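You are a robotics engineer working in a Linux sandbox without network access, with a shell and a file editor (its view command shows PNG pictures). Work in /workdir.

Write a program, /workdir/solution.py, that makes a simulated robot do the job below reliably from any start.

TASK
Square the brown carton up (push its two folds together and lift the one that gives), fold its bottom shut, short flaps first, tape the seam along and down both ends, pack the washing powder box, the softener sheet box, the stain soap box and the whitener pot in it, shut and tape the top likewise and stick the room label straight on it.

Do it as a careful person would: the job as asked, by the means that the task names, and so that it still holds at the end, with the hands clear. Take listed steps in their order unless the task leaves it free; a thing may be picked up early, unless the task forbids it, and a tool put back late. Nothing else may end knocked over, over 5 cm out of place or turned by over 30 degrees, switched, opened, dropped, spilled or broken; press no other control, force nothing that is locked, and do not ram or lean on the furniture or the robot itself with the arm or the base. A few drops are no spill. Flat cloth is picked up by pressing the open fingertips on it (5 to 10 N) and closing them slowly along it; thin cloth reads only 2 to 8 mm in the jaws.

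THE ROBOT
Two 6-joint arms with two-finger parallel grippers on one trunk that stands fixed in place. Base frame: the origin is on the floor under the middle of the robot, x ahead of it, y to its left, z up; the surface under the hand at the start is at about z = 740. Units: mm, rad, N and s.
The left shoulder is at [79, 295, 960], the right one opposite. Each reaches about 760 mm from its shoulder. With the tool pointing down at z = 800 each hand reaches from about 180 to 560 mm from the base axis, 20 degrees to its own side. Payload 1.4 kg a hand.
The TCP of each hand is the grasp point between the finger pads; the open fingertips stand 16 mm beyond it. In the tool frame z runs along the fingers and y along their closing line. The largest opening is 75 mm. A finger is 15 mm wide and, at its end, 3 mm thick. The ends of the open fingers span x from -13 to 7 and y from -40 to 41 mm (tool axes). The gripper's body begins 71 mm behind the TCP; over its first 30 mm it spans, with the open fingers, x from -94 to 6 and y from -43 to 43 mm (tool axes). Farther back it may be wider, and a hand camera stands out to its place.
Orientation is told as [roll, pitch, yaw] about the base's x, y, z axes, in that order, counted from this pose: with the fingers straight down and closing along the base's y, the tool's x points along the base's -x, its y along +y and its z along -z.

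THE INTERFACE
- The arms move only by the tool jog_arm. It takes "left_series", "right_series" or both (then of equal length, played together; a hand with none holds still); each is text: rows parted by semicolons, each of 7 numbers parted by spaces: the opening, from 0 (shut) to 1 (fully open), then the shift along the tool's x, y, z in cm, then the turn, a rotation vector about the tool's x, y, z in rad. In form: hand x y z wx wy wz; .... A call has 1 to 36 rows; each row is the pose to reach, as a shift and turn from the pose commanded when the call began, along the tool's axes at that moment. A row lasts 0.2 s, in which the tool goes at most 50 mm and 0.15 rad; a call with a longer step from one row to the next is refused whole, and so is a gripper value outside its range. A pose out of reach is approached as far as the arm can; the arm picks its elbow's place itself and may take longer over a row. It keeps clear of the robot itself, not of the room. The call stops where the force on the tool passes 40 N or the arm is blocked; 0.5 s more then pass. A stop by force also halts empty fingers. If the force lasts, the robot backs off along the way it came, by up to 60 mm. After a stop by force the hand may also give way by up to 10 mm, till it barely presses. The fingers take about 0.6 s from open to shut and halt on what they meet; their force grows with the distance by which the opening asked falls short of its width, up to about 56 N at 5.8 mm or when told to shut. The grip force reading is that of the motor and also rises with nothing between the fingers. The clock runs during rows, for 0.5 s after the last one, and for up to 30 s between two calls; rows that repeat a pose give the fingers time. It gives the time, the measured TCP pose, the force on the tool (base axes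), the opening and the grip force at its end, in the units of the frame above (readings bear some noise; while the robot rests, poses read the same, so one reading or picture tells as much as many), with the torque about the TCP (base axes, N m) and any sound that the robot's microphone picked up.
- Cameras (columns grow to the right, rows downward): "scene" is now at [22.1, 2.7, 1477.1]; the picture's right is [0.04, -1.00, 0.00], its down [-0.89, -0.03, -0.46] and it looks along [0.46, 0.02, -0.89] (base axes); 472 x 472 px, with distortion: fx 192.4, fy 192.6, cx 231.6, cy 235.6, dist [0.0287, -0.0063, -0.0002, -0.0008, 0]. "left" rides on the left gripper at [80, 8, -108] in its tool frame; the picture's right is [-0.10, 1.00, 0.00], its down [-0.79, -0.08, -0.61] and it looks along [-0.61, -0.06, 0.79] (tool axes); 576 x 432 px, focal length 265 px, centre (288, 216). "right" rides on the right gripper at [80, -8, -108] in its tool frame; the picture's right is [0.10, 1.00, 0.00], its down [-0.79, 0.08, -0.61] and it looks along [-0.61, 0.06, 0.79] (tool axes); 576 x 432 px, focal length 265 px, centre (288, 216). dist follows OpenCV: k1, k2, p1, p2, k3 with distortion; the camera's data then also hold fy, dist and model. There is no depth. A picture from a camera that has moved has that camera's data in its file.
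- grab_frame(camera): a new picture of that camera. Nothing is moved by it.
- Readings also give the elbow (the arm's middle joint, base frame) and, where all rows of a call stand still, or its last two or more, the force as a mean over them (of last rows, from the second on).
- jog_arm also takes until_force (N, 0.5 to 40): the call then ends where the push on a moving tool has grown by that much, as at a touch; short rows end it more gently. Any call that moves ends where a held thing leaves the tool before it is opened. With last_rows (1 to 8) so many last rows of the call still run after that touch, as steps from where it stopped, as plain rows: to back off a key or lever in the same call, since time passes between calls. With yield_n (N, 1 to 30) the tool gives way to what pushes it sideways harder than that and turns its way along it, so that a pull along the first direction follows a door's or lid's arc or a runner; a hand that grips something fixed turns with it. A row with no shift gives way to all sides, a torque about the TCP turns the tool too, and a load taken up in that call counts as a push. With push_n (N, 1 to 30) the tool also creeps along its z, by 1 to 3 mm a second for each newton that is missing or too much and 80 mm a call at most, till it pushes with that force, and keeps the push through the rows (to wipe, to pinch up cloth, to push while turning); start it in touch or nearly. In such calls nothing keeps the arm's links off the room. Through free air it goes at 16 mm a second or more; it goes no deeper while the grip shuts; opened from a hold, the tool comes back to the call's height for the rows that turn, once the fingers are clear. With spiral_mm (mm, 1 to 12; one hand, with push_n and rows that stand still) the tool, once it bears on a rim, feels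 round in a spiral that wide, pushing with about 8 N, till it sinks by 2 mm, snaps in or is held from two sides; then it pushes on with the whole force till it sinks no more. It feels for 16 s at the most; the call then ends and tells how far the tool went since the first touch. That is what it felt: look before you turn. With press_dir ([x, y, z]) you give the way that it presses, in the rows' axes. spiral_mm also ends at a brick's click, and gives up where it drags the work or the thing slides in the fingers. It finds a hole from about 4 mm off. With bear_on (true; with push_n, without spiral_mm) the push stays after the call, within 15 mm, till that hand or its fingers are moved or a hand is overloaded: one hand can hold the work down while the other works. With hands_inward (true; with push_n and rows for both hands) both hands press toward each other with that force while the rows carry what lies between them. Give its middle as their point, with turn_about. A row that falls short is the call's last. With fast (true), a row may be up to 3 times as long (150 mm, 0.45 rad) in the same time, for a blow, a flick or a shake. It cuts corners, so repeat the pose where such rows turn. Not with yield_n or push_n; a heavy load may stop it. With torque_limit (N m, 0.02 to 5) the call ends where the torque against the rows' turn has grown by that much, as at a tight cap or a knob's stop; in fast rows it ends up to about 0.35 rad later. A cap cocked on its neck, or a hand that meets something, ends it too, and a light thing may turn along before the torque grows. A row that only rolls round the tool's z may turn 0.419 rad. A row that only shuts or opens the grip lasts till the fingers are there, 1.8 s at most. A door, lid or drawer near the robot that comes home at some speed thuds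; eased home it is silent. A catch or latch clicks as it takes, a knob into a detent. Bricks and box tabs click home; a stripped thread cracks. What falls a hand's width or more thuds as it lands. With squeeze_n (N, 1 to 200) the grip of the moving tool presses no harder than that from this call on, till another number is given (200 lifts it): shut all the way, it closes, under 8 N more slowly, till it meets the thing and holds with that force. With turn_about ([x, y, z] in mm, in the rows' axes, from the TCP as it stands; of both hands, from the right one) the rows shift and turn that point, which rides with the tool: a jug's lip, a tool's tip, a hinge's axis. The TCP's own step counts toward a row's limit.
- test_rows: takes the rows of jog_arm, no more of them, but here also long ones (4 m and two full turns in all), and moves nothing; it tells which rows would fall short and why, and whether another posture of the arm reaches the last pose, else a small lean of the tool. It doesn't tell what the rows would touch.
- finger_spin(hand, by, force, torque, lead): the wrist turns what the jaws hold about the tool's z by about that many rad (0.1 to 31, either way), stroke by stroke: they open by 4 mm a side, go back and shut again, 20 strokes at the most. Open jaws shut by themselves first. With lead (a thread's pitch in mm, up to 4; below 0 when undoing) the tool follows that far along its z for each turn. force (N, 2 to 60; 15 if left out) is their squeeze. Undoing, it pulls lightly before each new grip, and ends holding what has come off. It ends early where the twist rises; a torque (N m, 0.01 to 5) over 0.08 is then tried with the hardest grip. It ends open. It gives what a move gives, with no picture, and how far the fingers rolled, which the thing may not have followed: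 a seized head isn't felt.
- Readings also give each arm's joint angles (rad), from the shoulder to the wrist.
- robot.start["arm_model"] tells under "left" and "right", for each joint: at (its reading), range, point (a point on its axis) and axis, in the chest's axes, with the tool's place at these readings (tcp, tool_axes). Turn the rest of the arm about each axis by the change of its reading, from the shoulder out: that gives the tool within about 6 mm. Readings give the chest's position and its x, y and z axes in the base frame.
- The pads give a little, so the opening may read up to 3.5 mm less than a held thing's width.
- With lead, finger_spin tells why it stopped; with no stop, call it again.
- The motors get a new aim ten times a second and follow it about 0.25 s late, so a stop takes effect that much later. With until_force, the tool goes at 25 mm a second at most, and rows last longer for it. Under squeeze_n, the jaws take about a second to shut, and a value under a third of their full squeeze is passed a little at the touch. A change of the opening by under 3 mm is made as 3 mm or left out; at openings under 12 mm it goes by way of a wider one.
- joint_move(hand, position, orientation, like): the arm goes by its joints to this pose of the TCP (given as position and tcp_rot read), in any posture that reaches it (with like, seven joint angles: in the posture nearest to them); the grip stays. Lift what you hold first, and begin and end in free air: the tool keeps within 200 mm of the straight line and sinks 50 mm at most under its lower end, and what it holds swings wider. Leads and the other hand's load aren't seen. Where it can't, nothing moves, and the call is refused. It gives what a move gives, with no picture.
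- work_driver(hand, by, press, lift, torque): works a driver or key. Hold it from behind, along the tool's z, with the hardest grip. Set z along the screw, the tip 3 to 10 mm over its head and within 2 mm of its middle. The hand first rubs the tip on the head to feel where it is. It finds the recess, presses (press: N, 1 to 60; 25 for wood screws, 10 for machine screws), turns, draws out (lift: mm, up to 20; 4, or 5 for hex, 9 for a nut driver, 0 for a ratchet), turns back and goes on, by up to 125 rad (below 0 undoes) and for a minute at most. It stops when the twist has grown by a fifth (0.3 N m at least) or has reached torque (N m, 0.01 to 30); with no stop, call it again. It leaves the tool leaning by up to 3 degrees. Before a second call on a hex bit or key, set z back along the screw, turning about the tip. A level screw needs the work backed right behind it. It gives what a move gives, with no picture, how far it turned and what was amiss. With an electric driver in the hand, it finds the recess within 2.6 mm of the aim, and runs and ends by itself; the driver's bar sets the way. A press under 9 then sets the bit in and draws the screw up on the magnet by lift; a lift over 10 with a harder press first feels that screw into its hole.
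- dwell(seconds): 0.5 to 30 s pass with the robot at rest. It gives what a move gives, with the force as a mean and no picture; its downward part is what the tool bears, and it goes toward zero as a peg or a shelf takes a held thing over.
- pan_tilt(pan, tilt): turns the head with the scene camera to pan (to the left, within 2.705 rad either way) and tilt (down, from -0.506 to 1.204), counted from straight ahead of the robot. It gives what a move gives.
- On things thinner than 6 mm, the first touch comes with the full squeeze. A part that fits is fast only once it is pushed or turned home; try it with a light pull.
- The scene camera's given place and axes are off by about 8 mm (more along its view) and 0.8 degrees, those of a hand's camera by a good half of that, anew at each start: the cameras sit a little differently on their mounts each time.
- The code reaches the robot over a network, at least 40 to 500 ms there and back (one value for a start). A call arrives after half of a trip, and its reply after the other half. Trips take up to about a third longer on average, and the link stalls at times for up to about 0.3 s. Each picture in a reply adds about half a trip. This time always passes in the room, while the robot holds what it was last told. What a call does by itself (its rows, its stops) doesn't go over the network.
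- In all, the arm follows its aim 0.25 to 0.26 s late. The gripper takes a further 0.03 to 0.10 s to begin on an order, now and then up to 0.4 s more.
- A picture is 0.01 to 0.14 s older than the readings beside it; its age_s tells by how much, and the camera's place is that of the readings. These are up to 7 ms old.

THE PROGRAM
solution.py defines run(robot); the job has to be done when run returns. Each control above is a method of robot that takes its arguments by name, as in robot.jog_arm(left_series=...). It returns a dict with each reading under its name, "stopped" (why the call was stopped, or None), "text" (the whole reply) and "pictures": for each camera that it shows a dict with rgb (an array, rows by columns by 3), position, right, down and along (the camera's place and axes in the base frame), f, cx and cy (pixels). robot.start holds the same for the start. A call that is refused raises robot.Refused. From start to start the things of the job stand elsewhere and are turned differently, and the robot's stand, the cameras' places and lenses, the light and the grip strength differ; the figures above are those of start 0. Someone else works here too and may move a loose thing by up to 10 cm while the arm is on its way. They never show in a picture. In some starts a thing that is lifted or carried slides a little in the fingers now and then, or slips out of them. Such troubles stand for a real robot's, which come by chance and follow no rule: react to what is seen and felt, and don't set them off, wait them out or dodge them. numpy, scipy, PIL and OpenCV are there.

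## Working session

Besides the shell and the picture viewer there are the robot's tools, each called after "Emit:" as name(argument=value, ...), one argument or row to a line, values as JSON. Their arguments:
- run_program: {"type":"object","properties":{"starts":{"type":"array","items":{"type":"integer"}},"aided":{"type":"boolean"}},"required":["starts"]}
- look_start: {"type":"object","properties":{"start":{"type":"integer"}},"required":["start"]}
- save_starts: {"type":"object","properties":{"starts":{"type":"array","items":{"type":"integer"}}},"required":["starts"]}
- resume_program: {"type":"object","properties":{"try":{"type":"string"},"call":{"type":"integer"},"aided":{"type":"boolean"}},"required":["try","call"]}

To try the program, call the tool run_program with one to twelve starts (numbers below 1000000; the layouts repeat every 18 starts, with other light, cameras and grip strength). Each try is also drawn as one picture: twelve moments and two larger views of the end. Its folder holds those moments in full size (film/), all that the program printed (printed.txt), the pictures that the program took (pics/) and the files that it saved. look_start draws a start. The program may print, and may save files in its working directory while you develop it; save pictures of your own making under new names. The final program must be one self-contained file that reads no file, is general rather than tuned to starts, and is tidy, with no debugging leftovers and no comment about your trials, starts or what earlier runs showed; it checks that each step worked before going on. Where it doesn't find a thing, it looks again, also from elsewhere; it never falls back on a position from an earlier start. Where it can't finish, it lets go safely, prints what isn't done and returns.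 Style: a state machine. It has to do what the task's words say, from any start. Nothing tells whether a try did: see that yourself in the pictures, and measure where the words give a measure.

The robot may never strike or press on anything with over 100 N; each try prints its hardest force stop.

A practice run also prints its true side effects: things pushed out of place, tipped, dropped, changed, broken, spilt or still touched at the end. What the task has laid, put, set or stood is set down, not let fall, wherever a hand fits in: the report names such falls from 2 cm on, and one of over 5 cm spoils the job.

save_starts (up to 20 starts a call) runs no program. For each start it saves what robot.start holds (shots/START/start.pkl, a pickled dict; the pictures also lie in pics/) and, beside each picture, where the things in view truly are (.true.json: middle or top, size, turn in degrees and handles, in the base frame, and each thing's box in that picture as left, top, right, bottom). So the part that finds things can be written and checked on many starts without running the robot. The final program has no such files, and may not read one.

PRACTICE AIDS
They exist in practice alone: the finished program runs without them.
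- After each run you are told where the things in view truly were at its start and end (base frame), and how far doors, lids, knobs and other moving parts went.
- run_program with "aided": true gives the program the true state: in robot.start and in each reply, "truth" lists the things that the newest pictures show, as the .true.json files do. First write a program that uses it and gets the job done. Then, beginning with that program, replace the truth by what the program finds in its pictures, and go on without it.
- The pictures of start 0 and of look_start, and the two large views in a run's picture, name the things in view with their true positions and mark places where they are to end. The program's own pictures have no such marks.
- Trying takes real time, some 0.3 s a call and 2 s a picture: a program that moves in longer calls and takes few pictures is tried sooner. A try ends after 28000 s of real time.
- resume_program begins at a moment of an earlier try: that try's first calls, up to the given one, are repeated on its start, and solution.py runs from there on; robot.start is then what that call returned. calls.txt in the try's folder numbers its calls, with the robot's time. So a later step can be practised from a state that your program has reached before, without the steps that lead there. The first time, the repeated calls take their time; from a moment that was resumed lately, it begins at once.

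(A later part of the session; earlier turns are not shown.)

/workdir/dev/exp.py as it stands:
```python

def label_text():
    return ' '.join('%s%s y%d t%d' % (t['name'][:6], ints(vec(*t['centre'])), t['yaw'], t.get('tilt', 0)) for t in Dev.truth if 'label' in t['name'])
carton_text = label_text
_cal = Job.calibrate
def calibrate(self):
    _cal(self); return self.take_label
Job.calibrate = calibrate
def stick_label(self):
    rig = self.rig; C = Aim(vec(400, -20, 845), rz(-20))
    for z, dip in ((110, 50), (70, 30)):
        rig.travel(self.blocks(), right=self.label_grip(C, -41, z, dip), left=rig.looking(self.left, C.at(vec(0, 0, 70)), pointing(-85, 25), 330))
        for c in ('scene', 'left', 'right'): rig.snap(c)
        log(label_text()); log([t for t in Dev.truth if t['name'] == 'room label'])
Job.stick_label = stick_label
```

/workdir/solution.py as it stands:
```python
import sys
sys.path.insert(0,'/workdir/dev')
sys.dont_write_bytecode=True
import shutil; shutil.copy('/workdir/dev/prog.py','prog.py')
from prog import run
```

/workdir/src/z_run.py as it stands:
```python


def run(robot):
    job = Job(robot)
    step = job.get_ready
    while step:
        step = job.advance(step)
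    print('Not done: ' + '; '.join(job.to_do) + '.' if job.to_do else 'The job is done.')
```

```bash
cd /workdir; sed -n 1,330p src/d_job.py
```

```text
# ---------------------------------------------------------------- the job

FOLD = (LONG + SHORT) / 2 - 1
STANDING = TABLE + FLAP + HEIGHT / 2
CREASE_LEAN = {NEAR: 24, FAR: 14}
# A finger's way over the near flap: inward, up, opening, lean and force.
FOLD_DOWN = ((18, 50, OPEN, 31, 3), (30, 43, OPEN, 29, 4), (40, 31, OPEN, 27, 4.5), (47, 16, OPEN, 25, 4.5),
             (48, 0, OPEN, 24, 4), (46, -9, 64, 24, 5), (44, -9, 53, 24, 5))
FOLD_FROM_UPRIGHT = ((-38, 60, OPEN, 35, 0), (-8, 55, OPEN, 35, 0), (7, 53, OPEN, 33, 2)) + FOLD_DOWN
FOLD_FROM_OUTSIDE = ((-88, 62, CLOSED, 0, 0), (-86, 20, CLOSED, 0, 0), (-58, 26, CLOSED, 0, 2), (-42, 42, CLOSED, 5, 3),
                     (-24, 50, CLOSED, 12, 3), (-8, 54, 30, 22, 3), (7, 53, 60, 28, 3)) + FOLD_DOWN
# The same over the far flap: inward, up, opening, tilt and force.
FAR_FOLD = ((-30, 98, 20, 52, 0), (-32, 64, CLOSED, 38, 0), (-12, 62, CLOSED, 36, 0), (8, 61, CLOSED, 34, 3),
            (25, 57, CLOSED, 30, 4), (38, 50, CLOSED, 26, 4.5), (48, 40, CLOSED, 21, 4.5), (55, 27, CLOSED, 15, 4.5),
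            (57, 13, CLOSED, 10, 4.5), (55, 1, 25, 8, 4.5))
OFF_FLAP = ((53, 25, OPEN, 0, 6), (70, 95, OPEN, 3, 42), (45, 100, CLOSED, 3, 48))
LONG_FOLD = ((-35, 62, 0), (-12, 60, 0), (0, 60, 2), (12, 59, 4), (24, 54, 5), (36, 44, 5), (45, 31, 5), (51, 16, 5),
             (53, 4, 5))
LONG_HOLDING = ((45, 4, 10), (42, 4, 16))
LID = HEIGHT / 2 + 4
END = LONG / 2 + 14
GUN_WEIGHT, GRIP_STIFFNESS, TAPE_PRESS = 4.0, 35.0, 8.0
CLAMP_FORCE, GOODS_SQUEEZE = 4.0, 14
PACK_LEAN, FLOOR = -11, HEIGHT / 2 - 3
HANDLE = vec(-50, -17, 0)
DRAG_GRIP = Aim(vec(-74, -17, 3), tool(0, 8))
WORK_GRIP = Aim(HANDLE + 8 * vec(sin(15), 0, -cos(15)), frame(vec(sin(15), 0, -cos(15)), EX))
SEEN_TIPS = np.array([(4.3, -39.1, 16), (4.3, 39.1, 16)])
TRIES = 6
PARTS = ('squaring the carton up', 'folding its bottom shut', 'taping its bottom', 'packing the four goods',
         'shutting its top', 'taping its top', 'sticking the label on straight')


class Job:
    """The steps of the job. Each step checks its result and returns the step that comes next."""

    def __init__(self, robot):
        self.rig = Rig(robot)
        self.left, self.right = self.rig.left, self.rig.right
        self.flat = None
        self.sightings = []
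        self.carton = None
        self.marked, self.busy = False, np.zeros((0, 2))
        self.spot = vec(400, -35, TABLE)
        self.pinched_at = 20
        self.label = None
        self.gun_home = None
        self.gun_rest = None
        self.hold = None
        self.roller_shift, self.give = np.zeros(3), np.zeros(3)
        self.brace = None
        self.laid = None
        self.packed = []
        self.good_hold = None
        self.places = {}
        self.tries = Counter()
        self.resume = None
        self.to_do = list(PARTS)

    # ------------------------------------------------------------ getting ready

    def finish(self, part):
        if part in self.to_do:
            self.to_do.remove(part)

    def blocks(self):
        return [LOW_THINGS] + ([self.carton.bulk()] if self.carton else [])

    def park(self, *names):
        self.rig.travel(self.blocks(), **{name: replace(self.rig.parked(name), gap=self.rig.arms[name].aim.gap)
                                          for name in names or self.rig.arms})

    def search(self, name, see, arm, spots):
        """Look for a thing from above and, if need be, at these spots with a hand's camera."""
        rig = self.rig
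        found = see(rig.snap('scene'))
        for x, y in spots:
            if found is None:
                aim = rig.looking(arm, vec(x, y, TABLE), tool(0, -22, -30 * arm.side), 400)
                rig.travel(self.blocks(), **{arm.name: aim})
                found = see(rig.snap(arm.name))
        if found is None:
            raise Trouble(f'the {name} is not to be seen')
        return found

    def get_ready(self):
        self.rig.call('pan_tilt', pan=0, tilt=HEAD_TILT)
        self.rig.unsure.update(self.rig.arms)
        self.park()
        self.rig.whites['scene'] = table_grey([self.rig.snap('scene')])
        return self.survey

    @staticmethod
    def see_flat(view):
        """Where the flat carton lies in a picture: x, y and yaw, or None."""
        def scene(x):
            return [(view.nudged(vec(0, 0, x[3], 0, 0, 0)), flat_faces(*x[:3]), CARD_FACE)]

        def slots(x):
            lines = grid([*range(-112, -55, 6), *range(58, 115, 6)], range(27, 44, 2), [12]) @ rz(x[2]).T
            light = view.sample(view.brightness(), view.project(lines + (x[0], x[1], TABLE))).reshape(-1, 9)
            return np.median(np.ptp(light, axis=1))

        for points in view.patches(BROWN, TABLE + 12, 35000)[:3]:
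            (x, y), (a, b), angle = cv2.minAreaRect(points[:, :2].astype(np.float32))
            around = grid(range(-45, 31, 15), range(-60, 61, 15), range(-12, 13, 6), [0])
            around += x, y, wrap(angle + 90 * (a > b), 180), 0
            fit = fit_outlines(scene, best_overlap(scene, around), (20, 20, 6, 8),
                               (16, 12, 8, 5, 3, 3)[2 * view.from_above:])
            if fit.good(0.45, 14):
                turned = np.r_[fit.x[:2], wrap(fit.x[2] + 180)]
                return turned if slots(turned) > 1.5 * slots(fit.x) else fit.x[:3]
        return None

    def find_flat(self):
        self.flat = self.search('flat carton', self.see_flat, self.left, ((400, 0), (330, 120), (480, 120)))

    def calibration_aims(self, arm, count):
        """Poses that show the flat carton from very different postures."""
        middle = vec(*self.flat[:2], TABLE)
        aims = [self.rig.looking(arm, middle, pointing(-arm.side * azimuth, dip, roll), distance)
                for azimuth, dip, roll, distance in grid((0, 35, 70, 100), (30, 50, 70), (-80, -40, 0, 40, 80),
                                                         (320, 400))]
        aims = [aim for aim in aims if arm.room(aim, self.rig.fixed + self.blocks()) > 30
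                and PLATFORM.distance(np.linspace(aim.at(arm.camera()), middle - 70 * EX, 20)).min() > 15]
        angles = np.array([joints_for(arm.side, aim.p, aim.R)[0] for aim in aims]) * (2, 2, 2, 1, 1, 0.6)
        apart = np.linalg.norm(angles[:, None] - angles, axis=2)
        chosen = [int(apart.sum(1).argmin())]
        while len(chosen) < count:
            chosen.append(int(apart[chosen].min(0).argmax()))
        order = min(itertools.permutations(chosen), key=lambda way: apart[way[:-1], way[1:]].sum())
        return [aims[i] for i in order]

    def photograph_flat(self, count):
        """Pictures of the flat carton from all cameras."""
        rig, views = self.rig, {}
        for name, arm in rig.arms.items():
            views[name], lags = [], []
            for aim in self.calibration_aims(arm, count):
                rig.travel(self.blocks(), **{name: aim})
                views[name].append(rig.snap(name))
                lags.append((joints_for(arm.side, *arm.sent)[0] - arm.q) * arm.way)
            self.park(name)
            arm.friction = np.clip((np.median(lags, axis=0) * 2 + arm.friction) / 3, 0.6 * FRICTION, 1.4 * FRICTION)
            rig.whites[name] = table_grey(views[name])
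            for view in views[name]:
                view.white = rig.whites[name]
        views['scene'] = rig.snap('scene')
        flat = self.see_flat(views['scene'])
        if flat is None or (np.abs(flat - self.flat) > (8, 8, 4)).any():
            raise Trouble('the carton is not where it was')
        return flat, views

    def calibrate(self):
        """Find the errors of joints and cameras from pictures of the flat carton, as found and as placed."""
        rig = self.rig
        sightings = self.sightings + [self.photograph_flat(7 if self.sightings else 5)]
        taken = {name: [view for _, views in sightings for view in views[name]] for name in rig.arms}
        tips = {name: fingertips(views) for name, views in taken.items()}

        def scene(x):
            items = []
            for (_, views), flat in zip(sightings, x[30:].reshape(-1, 3)):
                faces = flat_faces(*flat)
                items.append((views['scene'].posed(*views['scene'].mounted).nudged(x[24:30]), faces, CARD_FACE))
                for (name, arm), own in zip(rig.arms.items(), x[:24].reshape(2, 12)):
                    items += [(rig.hand_view(arm, view, own[:6] / 1000, own[6:]), faces, CARD_FACE)
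                              for view in views[name]]
            return items

        def tip_misses(x):
            misses = [taken[name][0].posed(*taken[name][0].mounted).nudged(own[6:]).project(SEEN_TIPS) - tips[name]
                      for name, own in zip(rig.arms, x[:24].reshape(2, 12))]
            return np.tile(np.ravel(misses), 8)

        spread = np.r_[([25] * 6 + [3, 3, 8, 5, 5, 5]) * 2, 4, 4, 7, 8, 8, 8, [20, 20, 5] * len(sightings)]
        guess = np.r_[np.zeros(30), np.ravel([flat for flat, _ in sightings])]
        fit = fit_outlines(scene, guess, spread, (45, 35, 25, 18, 12, 8, 5, 3, 3), tip_misses)
        if not fit.good(0.5):
            raise Trouble('the pictures of the carton do not agree')
        self.sightings, rig.scene_error = sightings, fit.x[24:30]
        for arm, own in zip(rig.arms.values(), fit.x[:24].reshape(2, 12)):
            arm.offset, arm.mount = own[:6] / 1000, own[6:]
            arm.aim = replace(arm.now(), gap=arm.aim.gap)
        return self.survey

    def survey(self):
        """See from above how things lie."""
        self.park()
        view = self.rig.snap('scene')
        self.find_flat()
        self.map_table(view)
        self.label = self.see_label(view)
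        if not self.sightings:
            return self.calibrate
        return self.slide_gun_aside if len(self.sightings) > 1 and self.gun_home is None else self.place_flat

    def map_table(self, view):
        """Note where the table is taken up by other things than the carton, and where the board leans.

        What lies close to the carton's left cannot be told from its edge, so it is kept from the last time.
        """
        light = cv2.GaussianBlur(np.log(view.brightness() + 0.05), (0, 0), 0.7)
        marked = np.hypot(*np.gradient(light)) > 0.045
        marked |= np.linalg.norm(cv2.GaussianBlur(view.chroma(), (0, 0), 1.2), axis=2) > 0.13
        ignored = cv2.dilate(view.paint(flat_faces(*self.flat)), np.ones((13, 13), np.uint8))
        marked &= cv2.dilate(view.hidden | ignored, np.ones((3, 3), np.uint8)) == 0
        _, labels, stats, _ = cv2.connectedComponentsWithStats(marked.astype(np.uint8))
        marked &= stats[labels, cv2.CC_STAT_AREA] > 20
        on_the_left = np.arange(marked.shape[1]) < view.project(vec(*self.flat[:2], TABLE))[0, 0]
        self.marked = marked = marked | self.marked & (ignored > 0) & on_the_left
        points = view.on_level(np.argwhere(marked)[:, ::-1].astype(float), TABLE)[:, :2]
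        self.busy = points[(np.abs(points - (480, 0)) < (320, 550)).all(1)]
        ahead = self.busy[(self.busy[:, 0] > 480) & (np.abs(self.busy[:, 1] + 60) < 120), 0]
        if len(ahead):
            foot = vec(np.percentile(ahead, 2), -60, TABLE)
            self.rig.fixed = [PLATFORM, MAST, Block(foot + ry(40) @ vec(40, 0, 160), ry(40), vec(40, 270, 170))]

    def free_place(self, wish, leeway, areas):
        """The place nearest to the wish around which these areas (least x and y, greatest x and y) are bare."""
        def cost(place):
            off = self.busy - place
            return norm(place - wish) + sum(np.maximum(0, np.c_[off - area[:2], area[2:] - off].min(1)).sum()
                                            for area in np.array(areas))
        return min(grid(*(np.arange(-way, way + 1, 10) for way in leeway)) + wish, key=cost)

    # ------------------------------------------------------------ squaring the carton

    def opening_place(self, right_room=280):
        """Where the flat carton lies free, with room for the hands at its folds."""
        return self.free_place(vec(400, -60), (10, 90),
                               [(-135, -min(200, right_room), 135, 200), (-45, -right_room, 70, 235)])

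    def place_flat(self):
        """Slide the flat carton under two fingertips to where there is room to open it."""
        goal = self.opening_place()
        self.spot = vec(*self.free_place(vec(400, -35), (0, 30), [(-125, -100, 135, 100)]), TABLE)
        for _ in range(10):
            x, y, yaw = self.flat
            if np.abs(goal - (x, y)).max() < 12 and abs(yaw) < 3:
                return self.open_carton if len(self.sightings) > 1 else self.calibrate
            turn, start = float(np.clip(-yaw, -28, 28)), vec(x, y, TABLE)
            ahead = float(np.clip((400 - x) / 2, -35, 55))

            def tips(t, height, press=0):
                aims = {}
                for name, arm in self.rig.arms.items():
                    first = start + rz(-turn / 2) @ vec(ahead, arm.side * 100, 0)
                    last = vec(*goal, TABLE) + rz(turn / 2) @ vec(ahead, arm.side * 100, 0)
                    force = press * (0.5 * (t > 0) * unit(last - first) - UP)
                    R = tool(0, -10, turn * (t - 0.5) - arm.side * 10)
                    aims[name] = put(first + (last - first) * t + UP * height, R, CLOSED, force)
                return aims

            self.rig.travel(self.blocks(), **tips(0, 100))
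            self.rig.move(**tips(0, 25))
            self.rig.move(rows=3, **tips(0, 11, 6))
            self.rig.move(pace=15, rows=2, hold=2, **tips(1, 11, 6))
            self.rig.move(rows=2, hold=0, **tips(1, 14))
            self.rig.move(rows=3, hold=0, **tips(1, 100))
            self.stand_back()
            self.find_flat()
        raise Trouble('the flat carton does not slide')

    def stand_back(self, *names):
        """Take hands out of the view from above."""
        goals = {}
        for name in names or self.rig.arms:
            arm = self.rig.arms[name]
            goals[name] = Aim(vec(370, self.spot[1] + arm.side * 290, 960), tool(0, -15, -10 * arm.side))
        self.rig.travel(self.blocks(), **goals)

    def open_carton(self):
        """Push the two folds together, lift the left one and bring it up until the tube stands on a short wall.

        The right fold rests a little above the table. It gives most easily to a fingertip's edge at its middle,
        so one right finger stands on the table and holds the other at that height.
        """
        rig, Y = self.rig, rz(self.flat[2])
        side, middle = Y[:, 1], vec(*self.flat[:2], TABLE)
        jaws, tilt = ((17, 23), (14, 23), (CLOSED, 5), (21, 23))[self.tries['opening'] % 4]
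        self.tries['opening'] += 1

        def at(y, z, x=-20):
            return middle + Y @ vec(x, y, z)

        def lifter(out, height, force=(0, 0, 0)):
            return put(at(FOLD + out - height ** 2 / 440, height), Y @ tool(-30), 40, force, finger(40))

        def pusher(out, height, force=(0, 0, 0)):
            return put(at(-FOLD - 3 - out, height + jaws * sin(tilt)), Y @ ry(-6) @ tool(tilt), jaws, force,
                       finger(jaws))

        def tips():
            return [arm.now().at(finger(arm.width)) for arm in (self.left, self.right)]

        def outs():
            return (tips()[0] - middle) @ side - FOLD, (middle - tips()[1]) @ side - FOLD - 3

        def squeeze(push, height):
            flex = 0.3 * (push - 7)
            rig.move(rows=2, left=lifter(left_out - flex, height, push * (UP * (height - 20) / 370 - side)),
                     right=pusher(right_out - flex, floor, push * (side - 0.1 * UP)))
            if sum(outs()) < left_out + right_out - 20 - 2 * flex:
                raise Trouble('a finger slipped over its fold')

        def raised(corner, push, shift=0.0, lift=0.0, lean=5.0):
            foot = at(-FOLD - 4 + shift + lift * cos(corner), lift)
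            top = at(-FOLD + SHORT + shift + LONG * cos(corner), 2 + LONG * sin(corner), -20 * ramp(corner, 90, 45))
            grip = top - (2 + 14 * ramp(corner, 45, 95)) * (side * cos(corner) + UP * sin(corner))
            along, k, early = unit(foot - top), ramp(corner, 18, 90), ramp(corner, 40, 18)
            wide, narrow = 40 + 26 * ramp(corner, 45, 80), CLOSED + (jaws - CLOSED) * early
            lean += (tilt - 5) * early
            return dict(left=put(grip + 2 * side * ramp(corner, 45, 95), Y @ ry(-25 * k) @ tool(-30), wide,
                                 push * along, finger(wide)),
                        right=put(foot + UP * narrow * sin(lean), Y @ ry(-6 - 4 * k) @ tool(lean), narrow,
                                  -push * (along @ side) * side + (2 if lift else -2) * UP, finger(narrow)))

        rig.travel(self.blocks(), left=lifter(20, 100), right=pusher(20, 100))
        rig.move(left=lifter(14, 25), right=pusher(16, 25))
        rig.move(rows=3, left=lifter(12, 0, -3 * UP), right=pusher(14, 0, -3 * UP))
        floor = tips()[1][2] - TABLE - jaws * sin(tilt)
        if max(floor, tips()[0][2] - TABLE) > 5:
            raise Trouble('a finger did not get down to the table')
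        for _ in range(2):
            left_out, right_out = outs()
            slack = max(0, left_out + right_out + 6) / 2
            rig.move(rows=4, left=lifter(left_out - slack, 0, -7 * side - 2.5 * UP),
                     right=pusher(right_out - slack, 0, 7 * side - 2.5 * UP))
```

```bash
cd /workdir; sed -n 330,606p src/d_job.py; cat tmp/gmont.py; cat tmp/reach.py
```

```text
                     right=pusher(right_out - slack, 0, 7 * side - 2.5 * UP))
        left_out, right_out = outs()
        if left_out + right_out < -30:
            raise Trouble('a finger slipped over its fold')
        for push, height in ((10, 14), (14, 26), (21, 30)):
            squeeze(push, height)
        while push < 30 and max(norm(arm.force) for arm in rig.arms.values()) < (27 if tilt > 5 else 33):
            push, height = push + 3, height + 1.5
            squeeze(push, height)
        squeeze(push - 4, 48)
        squeeze(16, 62)
        middle = middle + side * (left_out - right_out) / 2
        for corner, push in ((20, 12), (25, 8), (35, 6), (45, 4)):
            rig.move(rows=3, **raised(corner, push))
        if not 320 < norm(np.subtract(*tips())) < 359 + left_out + right_out:
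            for height in (110, 70, 30, 6):
                rig.move(rows=3, left=lifter(height ** 2 / 1100, height, -4 * side))
            raise Trouble('the fold did not give')
        rig.move(rows=3, **raised(56, 3))
        rig.move(rows=3, **raised(64, 1))
        rig.move(rows=3, **raised(66, 1, -5, 26, 12))
        if tips()[1][2] < TABLE + floor + 13:
            rig.move(rows=2, **raised(66, 0, -5, 38, 12))
        shift = self.spot[1] + 135 - middle[1]
        for station in ((72, 1, shift / 2, 26, 25), (80, 1, shift, 26, 35), (89, 1, shift, 24, 45),
                        (97, 1, shift, 22, 50)):
            rig.move(rows=3, pace=20, hold=0, **raised(*station))

        top = at(-FOLD + SHORT + shift + LONG * cos(97) - 50, 3 + LONG * sin(97), 0)
        rig.move(rows=4, left=put(top, Y @ ry(-25) @ tool(-20), 66, -7 * UP, finger(66, -1)))
        rig.move(rows=3, right=[self.right.aim.shifted(-40 * side + 15 * UP).slack(),
                                self.right.aim.shifted(-100 * side + 130 * UP).slack()])
        self.carton = Carton(at(-FOLD + SHORT / 2 + shift + LONG / 2 * cos(99), 2 + LONG / 2 * sin(99), 0),
                             Y @ ry(-90), 99)
        return self.take_tube

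    def see_carton(self, views, prior, spread=(25, 25, 10, 0.01), around=((0, 0, 0, 0),), flaps=()):
        """The carton that fits the pictures best.

        It may differ from the prior in x, y, yaw and corner, and in the angles of the upper flaps that are named.
        """
        def shape(x):
            upper = vec(*prior.upper)
            upper[list(flaps)] += x[4:]
            return replace(prior, centre=prior.centre + vec(x[0], x[1], 0), R=rz(x[2]) @ prior.R,
                           corner=prior.corner + x[3], upper=tuple(upper))

        def scene(x):
            faces, roof = shape(x).faces(), shape(x).roof()
            return [(view, faces, BROWN) for view in views] + [(view, roof, CARD_FACE) for view in views if roof]

        start = best_overlap(lambda x: scene(x)[:len(views)], np.pad(around, ((0, 0), (0, len(flaps)))))
        fit = fit_outlines(scene, start, (*spread, *[15] * len(flaps)), (16, 10, 7, 5, 3, 3)[2 - len(views):])
        return shape(fit.x), fit

    def flap_pinch(self, carton, gap, back=0.0, tilt=0.0):
        """The right hand's slanting hold on the upper far flap."""
        up = vec(sin(tilt), 0, cos(tilt))
        R = carton.R @ frame(EY * sin(55) - up * cos(55), -EY * cos(55) - up * sin(55))
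        place = carton.flap_point(FAR, -47 * sin(0.7 * tilt), 47 * cos(0.7 * tilt), self.pinched_at)
        return put(place + carton.R @ up * back, R, gap, point=vec(0, 0, 10))

    def take_upper_flap(self, tube):
        """Pinch the flap that points at the robot from the top of the carton, which stands on an end."""
        rig, self.pinched_at = self.rig, 20
        rig.travel([LOW_THINGS] + tube.panels(), right=self.flap_pinch(tube, 60, 75, 22))
        rig.move(pace=15, right=self.flap_pinch(tube, 60, 0, 22))
        self.pinch_flap(self.right)

    def pinch_far_flap(self):
        """Pinch the upper far flap of the standing carton."""
        rig, carton = self.rig, self.carton
        rig.travel([LOW_THINGS] + carton.panels(), right=self.flap_pinch(carton, 60, 85, 8))
        rig.move(pace=20, hold=0, right=self.flap_pinch(carton, 60, 30, 8))
        rig.follow(1, right=[self.flap_pinch(carton, 60, 0, 8)])
        self.pinch_flap(self.right)

    def pinch_flap(self, arm):
        self.rig.move(rows=5, **{arm.name: replace(arm.aim, gap=PINCH)})
        self.check_pinch(arm)

    @staticmethod
    def check_pinch(arm):
        if arm.width < 1.6:
            raise Trouble(f'the flap is not in the {arm.name} hand')

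    def swing_up(self, tube, hanging):
        """Turn the carton by a quarter turn, so that the flap in the right hand points up."""
        way = []
        for t in np.linspace(0, 1, 13)[1:]:
            centre = tube.centre + (hanging.centre - tube.centre) * t + UP * 40 * sin(180 * t) ** 0.6
            R = rz(tube.yaw * (1 - t) + hanging.yaw * t) @ ry(90 * t - 90)
            way.append(self.flap_pinch(Carton(centre, R, tube.corner + (hanging.corner - tube.corner) * t), PINCH, 0,
                                       22 - 14 * ramp(t, 0, 0.35)))
        self.rig.move(right=way)
        self.carton = hanging

    def let_go_of_flap(self):
        hold = replace(self.right.now(), gap=30)
        self.rig.move(rows=3, right=hold)
        self.rig.move(hold=0, right=hold.shifted(-75 * hold.R[:, 2]))

    def take_tube(self):
        """Take the tube by a short bottom flap, while the left hand keeps it open."""
        self.carton, _ = self.see_carton([self.rig.snap('scene')], self.carton, (8, 12, 4, 5),
                                         grid([0], range(-40, 41, 10), [0], range(-10, 16, 5)))
        self.take_upper_flap(self.carton)
        return self.stand_up

    def hanging_tube(self):
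        return Carton(vec(self.spot[0] - 20, self.spot[1], STANDING + 35), LEVEL, 60)

    def stand_up(self):
        """Turn the tube so that its bottom is up."""
        top = self.left.aim.slack()
        self.rig.move(rows=3, hold=0, left=[top.shifted(by) for by in (8 * UP, vec(0, 25, 40), vec(0, 200, 40))])
        self.swing_up(self.carton, self.hanging_tube())
        return self.square_up

    def hang_tube(self):
        """Bring the tube back to where it is bent. If it has slipped from the right hand, it is taken again."""
        if self.right.aim.gap != PINCH or self.right.width < 1.6:
            self.draw_back(self.right)
            self.park('right')
            self.carton, self.pinched_at = Carton(self.spot + UP * (STANDING - TABLE), LEVEL, self.carton.corner), 20
            self.look_at_carton(20)
            self.pinch_far_flap()
        self.carton = self.hanging_tube()
        self.rig.move(pace=20, right=self.flap_pinch(self.carton, PINCH, 0, 8))
        return self.square_up

    def square_up(self):
        """Bend the hanging tube far past square with a finger inside, so that it springs back to square."""
        rig, tube = self.rig, self.carton
        self.check_pinch(self.right)
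        seen, _ = self.see_carton([rig.snap('scene')], tube, (10, 20, 4, 15),
                                  grid([0], range(-60, 61, 15), [0], (-12, 0, 12, 24)))
        self.pinched_at += (tube.flap_point(FAR, 0, 0) - seen.flap_point(FAR, 0, 0))[1]

        def bent(corner):
            return replace(tube, corner=corner)

        def inside(corner, inward, up=22):
            return put(bent(corner).flap_point(LEFT, inward, up, -60), pointing(-70, 52, 60), CLOSED)

        rig.move(pace=20, right=self.flap_pinch(tube, PINCH, 0, 8))
        rig.travel(self.blocks(), left=inside(60, 55, 115))
        rig.move(rows=3, hold=0, left=inside(60, 55))
        corners = (60, 75, 90, 105, 120, 135, 145, 153)
        rig.move(pace=20, left=[inside(c, 9) for c in corners],
                 right=[self.flap_pinch(bent(c), PINCH, 0, 8) for c in corners])
        rig.wait(3)
        corners = (140, 120, 100, 88)
        rig.move(pace=25, left=[inside(c, 9 + 40 * ramp(c, 120, 88)) for c in corners],
                 right=[self.flap_pinch(bent(c), PINCH, 0, 8) for c in corners])
        rig.move(left=[inside(88, 49, 115), inside(88, -130, 115)], hold=0)
        self.carton = Carton(self.spot + UP * (STANDING - TABLE), LEVEL)
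        rig.move(pace=20, right=[self.flap_pinch(self.carton, PINCH, 0, 8).shifted(vec(-6, 0, 14)),
                                 self.flap_pinch(self.carton, PINCH, 0, 0)])
        self.carton, _ = self.see_carton([rig.snap('scene')], self.carton, (15, 25, 5, 15),
                                         grid([0], (-15, 0, 15), [0], (-15, 0, 15)))
        if abs(self.carton.corner - 90) > 12:
            raise Trouble('the carton is not square')
        self.finish('squaring the carton up')
        return self.fold_short_flaps

    # ------------------------------------------------------------ folding flaps

    def over_flap(self, index, inward, up, gap, lean, tilt=6, force=0):
        """One finger at a point over a short flap, the other one towards the outside of the wall."""
        carton, side = self.carton, 1 if index == NEAR else -1
        R = carton.R @ ry(-lean) @ rx(-side * tilt) @ tool(0, 0, -90 * side)
        return put(carton.flap_point(index, inward, up, (42 - 0.7 * max(0, tilt - 6)) * side), R, gap,
                   force * carton.flap_push(index, inward, up), finger(gap))

    def crease(self, index):
        """The end of the fold of a short flap: the jaws squeeze it towards its wall, so that it stays level."""
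        return [self.over_flap(index, inward, up, gap, CREASE_LEAN[index], 6, force) for inward, up, gap, force in
                ((50, -3, OPEN, 4), (48, -18, OPEN, 5), (43, -33, OPEN, 5), (35, -36, 55, 3), (27, -36, 40, 1),
                 (18, -36, 25, 0))]

    def work_against(self, holder, way, **manner):
        """Lead one hand along a way on the carton while the other one holds it."""
        name = 'left' if holder is self.right else 'right'
        drift = self.rig.follow(holder=holder, **manner, **{name: way})
        self.carton = replace(self.carton, centre=self.carton.centre + drift)

    def fold_near_flap(self, stations):
        """Fold the near flap while the right hand holds the carton. Held level, it keeps the tube from shearing."""
        rig = self.rig
        way = [self.over_flap(NEAR, inward, up, gap, lean, 6, force) for inward, up, gap, lean, force in stations]
        rig.travel([LOW_THINGS] + self.carton.panels(), left=way.pop(0))
        self.work_against(self.right, way, repeats=1)
        rig.move(rows=5, left=self.left.staying(), right=self.right.staying())

    def fold_far_flap(self):
        """Fold and crease the far flap while the left hand holds the carton. It is only stiff the first time."""
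        rig, carton, stiff = self.rig, self.carton, self.pinched_at is not None
        if stiff:
            ahead = carton.R[:, 0]
            drift = (self.right.now().at(10 * UP) - carton.flap_point(FAR, -2, 47)) @ ahead
            self.carton = replace(carton, centre=carton.centre + ahead * drift)
        way = [self.over_flap(FAR, inward, up, gap, 15, tilt, force if stiff else force / 2)
               for inward, up, gap, tilt, force in FAR_FOLD]
        self.let_go_of_flap()
        rig.move(right=[self.right.aim.shifted(18 * UP)] + way[:2])
        self.work_against(self.left, way[2:], pressing=stiff, patience=int(not stiff))
        self.work_against(self.left, self.crease(FAR), patience=1, repeats=1)

    def leave_short_flaps(self, near_rest):
        ends, depth = dict(left=NEAR, right=FAR), dict(left=-33 if near_rest == 90 else -9, right=-33)
        self.rig.wait(3)
        self.rig.move(rows=4, **{name: self.over_flap(index, 43, depth[name], OPEN, CREASE_LEAN[index])
                                 for name, index in ends.items()})
        self.rig.move(pace=25, hold=0, **{
            name: [self.over_flap(index, inward, up, gap, CREASE_LEAN[index] + lean, tilt)
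                   for inward, up, gap, lean, tilt in OFF_FLAP] for name, index in ends.items()})
        self.carton = replace(self.carton, upper=(near_rest, 90, 0, 0))
        self.stand_back()
        view = self.look_at_carton(8)
        for index in ends.values():
            spots = [self.carton.flap_point(index, *spot) for spot in grid((20, 30, 40), [3], (-40, 0, 40))]
            if view.light(np.array(spots)) < 0.7:
                raise Trouble('a short flap is not down')

    def fold_short_flaps(self):
        self.fold_near_flap(FOLD_FROM_UPRIGHT)
        self.fold_far_flap()
        self.work_against(self.right, self.crease(NEAR)[1:], patience=1, repeats=1)
        self.leave_short_flaps(90)
        return self.fold_long_flaps

    def hold_long_flap(self):
        """Pinch the right long flap and slide the carton back to its place, to fold the short flaps anew."""
        rig, self.pinched_at = self.rig, None
        roll, pitch, along = (10, -15, 60) if self.packed else (4, -20, 78)

        def over(up, gap=OPEN):
            place = self.carton.flap_point(RIGHT, -up * sin(roll), up, along)
            return put(place, self.carton.R @ tool(roll, pitch), gap)

        self.carton = replace(self.carton, upper=(30, 30, 0, 0))
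        self.look_at_carton(8)
        rig.travel([LOW_THINGS] + self.carton.panels(), right=over(105))
        rig.follow(1, right=[over(70), over(45)])
        self.pinch_flap(self.right)
        x, y, yaw = (420, -20, -15) if self.packed else (390, self.spot[1], 0)
        self.carton = replace(self.carton, centre=vec(x, y, self.carton.centre[2]), R=rz(yaw))
        rig.move(pace=15, hold=0, right=over(47, PINCH))
        rig.follow(1, right=[over(45, PINCH)])
        self.carton, _ = self.see_carton([rig.snap('scene')], self.carton, (15, 8, 6, 0.01 if self.packed else 8),
                                         grid((-24, -12, 0, 12), [0], [0], [0]))
        return self.fold_short_top_flaps if self.packed else self.fold_short_flaps

    def on_long_flap(self, name, stations):
        """A fingertip at points over the long flap on that hand's side."""
        carton, index, along = self.carton, LEFT if name == 'left' else RIGHT, -35 if self.packed else 0
        return [put(carton.flap_point(index, inward, up, along),
                    pointing(carton.yaw / 2 - 75 * self.rig.arms[name].side, 18 + 12 * ramp(inward, 0, 50)), CLOSED,
                    force * carton.flap_push(index, inward, up)) for inward, up, force in stations]

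    def fold_long_flaps(self):
        """Push both long flaps shut at once with a fingertip each, so that the light carton stays where it is."""
        ways = {name: self.on_long_flap(name, LONG_FOLD) for name in self.rig.arms}
        self.rig.travel(self.blocks(), **{name: way.pop(0) for name, way in ways.items()})
        self.rig.follow(1, patience=1, **ways)
        return self.leave_long_flaps()

    def leave_long_flaps(self):
        rig = self.rig
        rig.wait(3)
        rig.move(hold=0, **{name: self.on_long_flap(name, ((40, 42, 0), (-20, 90, 0))) for name in rig.arms})
        self.carton = replace(self.carton, upper=(90, 90, 52, 52))
        self.stand_back()
        self.look_at_carton(4)
        self.finish('shutting its top' if self.packed else 'folding its bottom shut')
        return self.take_gun
import os,sys,pickle,glob,re; sys.dont_write_bytecode=True; sys.path.insert(0,'/workdir/dev')
import prog; prog.fit_outlines=prog._fit; from prog import *
F=pickle.load(open('/workdir/tmp/gset.pkl','rb')); g=GOODS[int(sys.argv[1])]; ims=[]; seen=set()
for f in F:
    v,t,*_=pickle.load(open(f,'rb')); v.rgb=v.rgb.astype(np.float32); v.shares={}
    t=[x for x in t if x['name']==g.name]
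    if not t or t[0]['centre'][1]<120: continue
    key=(f.split('/')[3].split('_')[1],f[-8:],tuple(np.round(v.position/40)))
    if key in seen: continue
    seen.add(key)
    c=vec(*t[0]['centre']); p=v.project(c)[0]
    if not v.sees(c[None])[0]: continue
    r=int(85*v.focal[0]/v.depth(c)); im=cv2.getRectSubPix(v.rgb[...,::-1].astype(np.uint8).copy(),(2*r,2*r),tuple(map(float,p))); im=cv2.resize(im,(120,120),interpolation=cv2.INTER_CUBIC)
    x=Job.see_good.__wrapped__(None,v,g) if 0 else prog._sg(None,v,g)
    ok=x is not None and norm(x[:2]-c[:2])<45
    cv2.putText(im,key[0][5:],(2,12),0,.4,(0,255,0) if ok else (0,0,255),1)
    if not ok: cv2.rectangle(im,(0,0),(119,119),(0,0,255),2)
    ims.append((v.from_above,im))
ims=[i for _,i in sorted(ims,key=lambda a:a[0])]; print(len(ims))
while len(ims)%14: ims.append(ims[0]*0)
cv2.imwrite('/workdir/tmp/o.png',np.vstack([np.hstack(ims[i:i+14]) for i in range(0,len(ims),14)]))
import os,sys,pickle,json,glob; os.environ['DRY']='1'; sys.dont_write_bytecode=True; sys.path.insert(0,'/workdir/dev')
import prog; from prog import *
from multiprocessing import Pool
def truth(n):
    return {t['name']:t for f in glob.glob(f'/workdir/shots/{n}/pics/*true.json') for t in json.load(open(f))['things']}
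def make(n):
    class Fake: start=pickle.load(open(f'/workdir/shots/{n}/start.pkl','rb'))
    job=Job(Fake()); TR=truth(n)
    job.rig.fixed=[PLATFORM,MAST,Block(vec(580,-60,740)+ry(40)@vec(40,0,160),ry(40),vec(40,270,170))]
    job.carton=Carton(vec(408,-12,792),rz(-17),upper=(-57,0,0,0))
    for g in GOODS:
        t=TR.get(g.name)
        if t: job.places[g]=vec(*t['centre'][:2],t['yaw']+(90 if 'soap' in g.name else 0))
    return job
def one(n):
    job=make(n); o=[]
    for g in GOODS:
        if g in job.places:
            try:
                a=job.grip_for(g,job.places[g]); lean=np.degrees(np.arcsin((a.R[:,0]@UP)))
                if abs(lean)>24: o.append('%s lean %d'%(g.name[:4],lean))
            except Trouble: o.append('%s%s FAIL'%(g.name[:4],ints(job.places[g])))
        job.packed.append(g)
    return n,o
if __name__=='__main__':
    ss=sorted(map(int,os.listdir('/workdir/shots')),key=lambda s:(s%18,s))
    print(os.cpu_count())
    with Pool(os.cpu_count()) as p:
        for n,o in p.map(one,ss):
            if o: print(n%18,n,o)
```

```bash
cd /workdir; cat dev/build.py; ls dev tmp | head -150; cat dev/ed.py
```

```text
"""build.py [final | STOP_AT] [exp]: writes solution.py"""
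import sys,glob
src=''.join(open(f).read() for f in sorted(glob.glob('/workdir/src/[a-y]_*.py')))
args=sys.argv[1:]; exp=open('/workdir/dev/exp.py').read() if 'exp' in args else ''
arg=([a for a in args if a!='exp' and ':' not in a]+[''])[0]; faults=([a for a in args if ':' in a]+[''])[0]
if arg=='final': out=src+open('/workdir/src/z_run.py').read()
else:
    open('/workdir/dev/prog.py','w').write(src+open('/workdir/dev/harness.py').read().replace('@STOP@',arg).replace('@FAULTS@',faults)+exp)
    out="import sys\nsys.path.insert(0,'/workdir/dev')\nsys.dont_write_bytecode=True\nimport shutil; shutil.copy('/workdir/dev/prog.py','prog.py')\nfrom prog import run\n"
open('/workdir/solution.py','w').write(out)
dev:
__pycache__
build.py
col.py
dry.py
dry2.py
ed.py
exp.py
fit.py
frc.py
gun.py
harness.py
lg.py
lg2.py
lib.py
lib0.py
mont.py
off.py
prog.py
st.py
stubs.py
tl.py
vis.py

tmp:
a.png
after.txt
ar.py
b.png
b39.py
base.txt
bd.py
bd2.py
before.txt
c.png
c39.py
c_12_009_left.png
c_12_011_left.png
c_12_013_left.png
c_12_015_left.png
c_12_017_left.png
c_12_019_left.png
c_12_022_left.png
c_12_024_left.png
c_12_026_left.png
c_12_028_left.png
c_12_030_left.png
c_12_032_left.png
c_12_035_left.png
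c_12_037_left.png
c_12_039_left.png
c_12_041_left.png
c_12_043_left.png
c_12_045_left.png
c_12_049_right.png
c_12_051_right.png
c_12_053_right.png
c_12_055_right.png
c_12_057_right.png
c_12_059_right.png
c_12_062_right.png
c_12_064_right.png
c_12_066_right.png
c_12_068_right.png
c_12_070_right.png
c_12_072_right.png
c_12_075_right.png
c_12_077_right.png
c_12_079_right.png
c_12_081_right.png
c_12_083_right.png
c_12_085_right.png
c_15_009_left.png
c_15_011_left.png
c_15_013_left.png
c_15_015_left.png
c_15_017_left.png
c_15_019_left.png
c_15_022_left.png
c_15_024_left.png
c_15_026_left.png
c_15_028_left.png
c_15_030_left.png
c_15_032_left.png
c_15_035_left.png
c_15_037_left.png
c_15_039_left.png
c_15_041_left.png
c_15_043_left.png
c_15_045_left.png
c_15_049_right.png
c_15_051_right.png
c_15_053_right.png
c_15_055_right.png
c_15_057_right.png
c_15_059_right.png
c_15_062_right.png
c_15_064_right.png
c_15_066_right.png
c_15_068_right.png
c_15_070_right.png
c_15_072_right.png
c_15_075_right.png
c_15_077_right.png
c_15_079_right.png
c_15_081_right.png
c_15_083_right.png
c_15_085_right.png
c_4_009_left.png
c_4_011_left.png
c_4_013_left.png
c_4_015_left.png
c_4_017_left.png
c_4_019_left.png
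c_4_022_left.png
c_4_024_left.png
c_4_026_left.png
c_4_028_left.png
c_4_030_left.png
c_4_032_left.png
c_4_035_left.png
c_4_037_left.png
c_4_039_left.png
c_4_041_left.png
c_4_043_left.png
c_4_045_left.png
c_4_049_right.png
c_4_051_right.png
c_4_053_right.png
c_4_055_right.png
c_4_057_right.png
c_4_059_right.png
c_4_062_right.png
c_4_064_right.png
c_4_066_right.png
c_4_068_right.png
c_4_070_right.png
c_4_072_right.png
c_4_075_right.png
c_4_077_right.png
c_4_079_right.png
c_4_081_right.png
c_4_083_right.png
c_4_085_right.png
cal.pkl
cal.py
cal1.py
cal2.py
cal3.py
cal4.py
def sub(f,*pairs):
    f='/workdir/src/'+f; s=open(f).read()
    for a,b in pairs:
        assert s.count(a)==1,(f,s.count(a),a)
        s=s.replace(a,b)
    open(f,'w').write(s)
def cut(f,a,b,new):
    f='/workdir/src/'+f; s=open(f).read(); i=s.index(a); j=s.index(b,i) if b else len(s)
    open(f,'w').write(s[:i]+new+s[j:])
```

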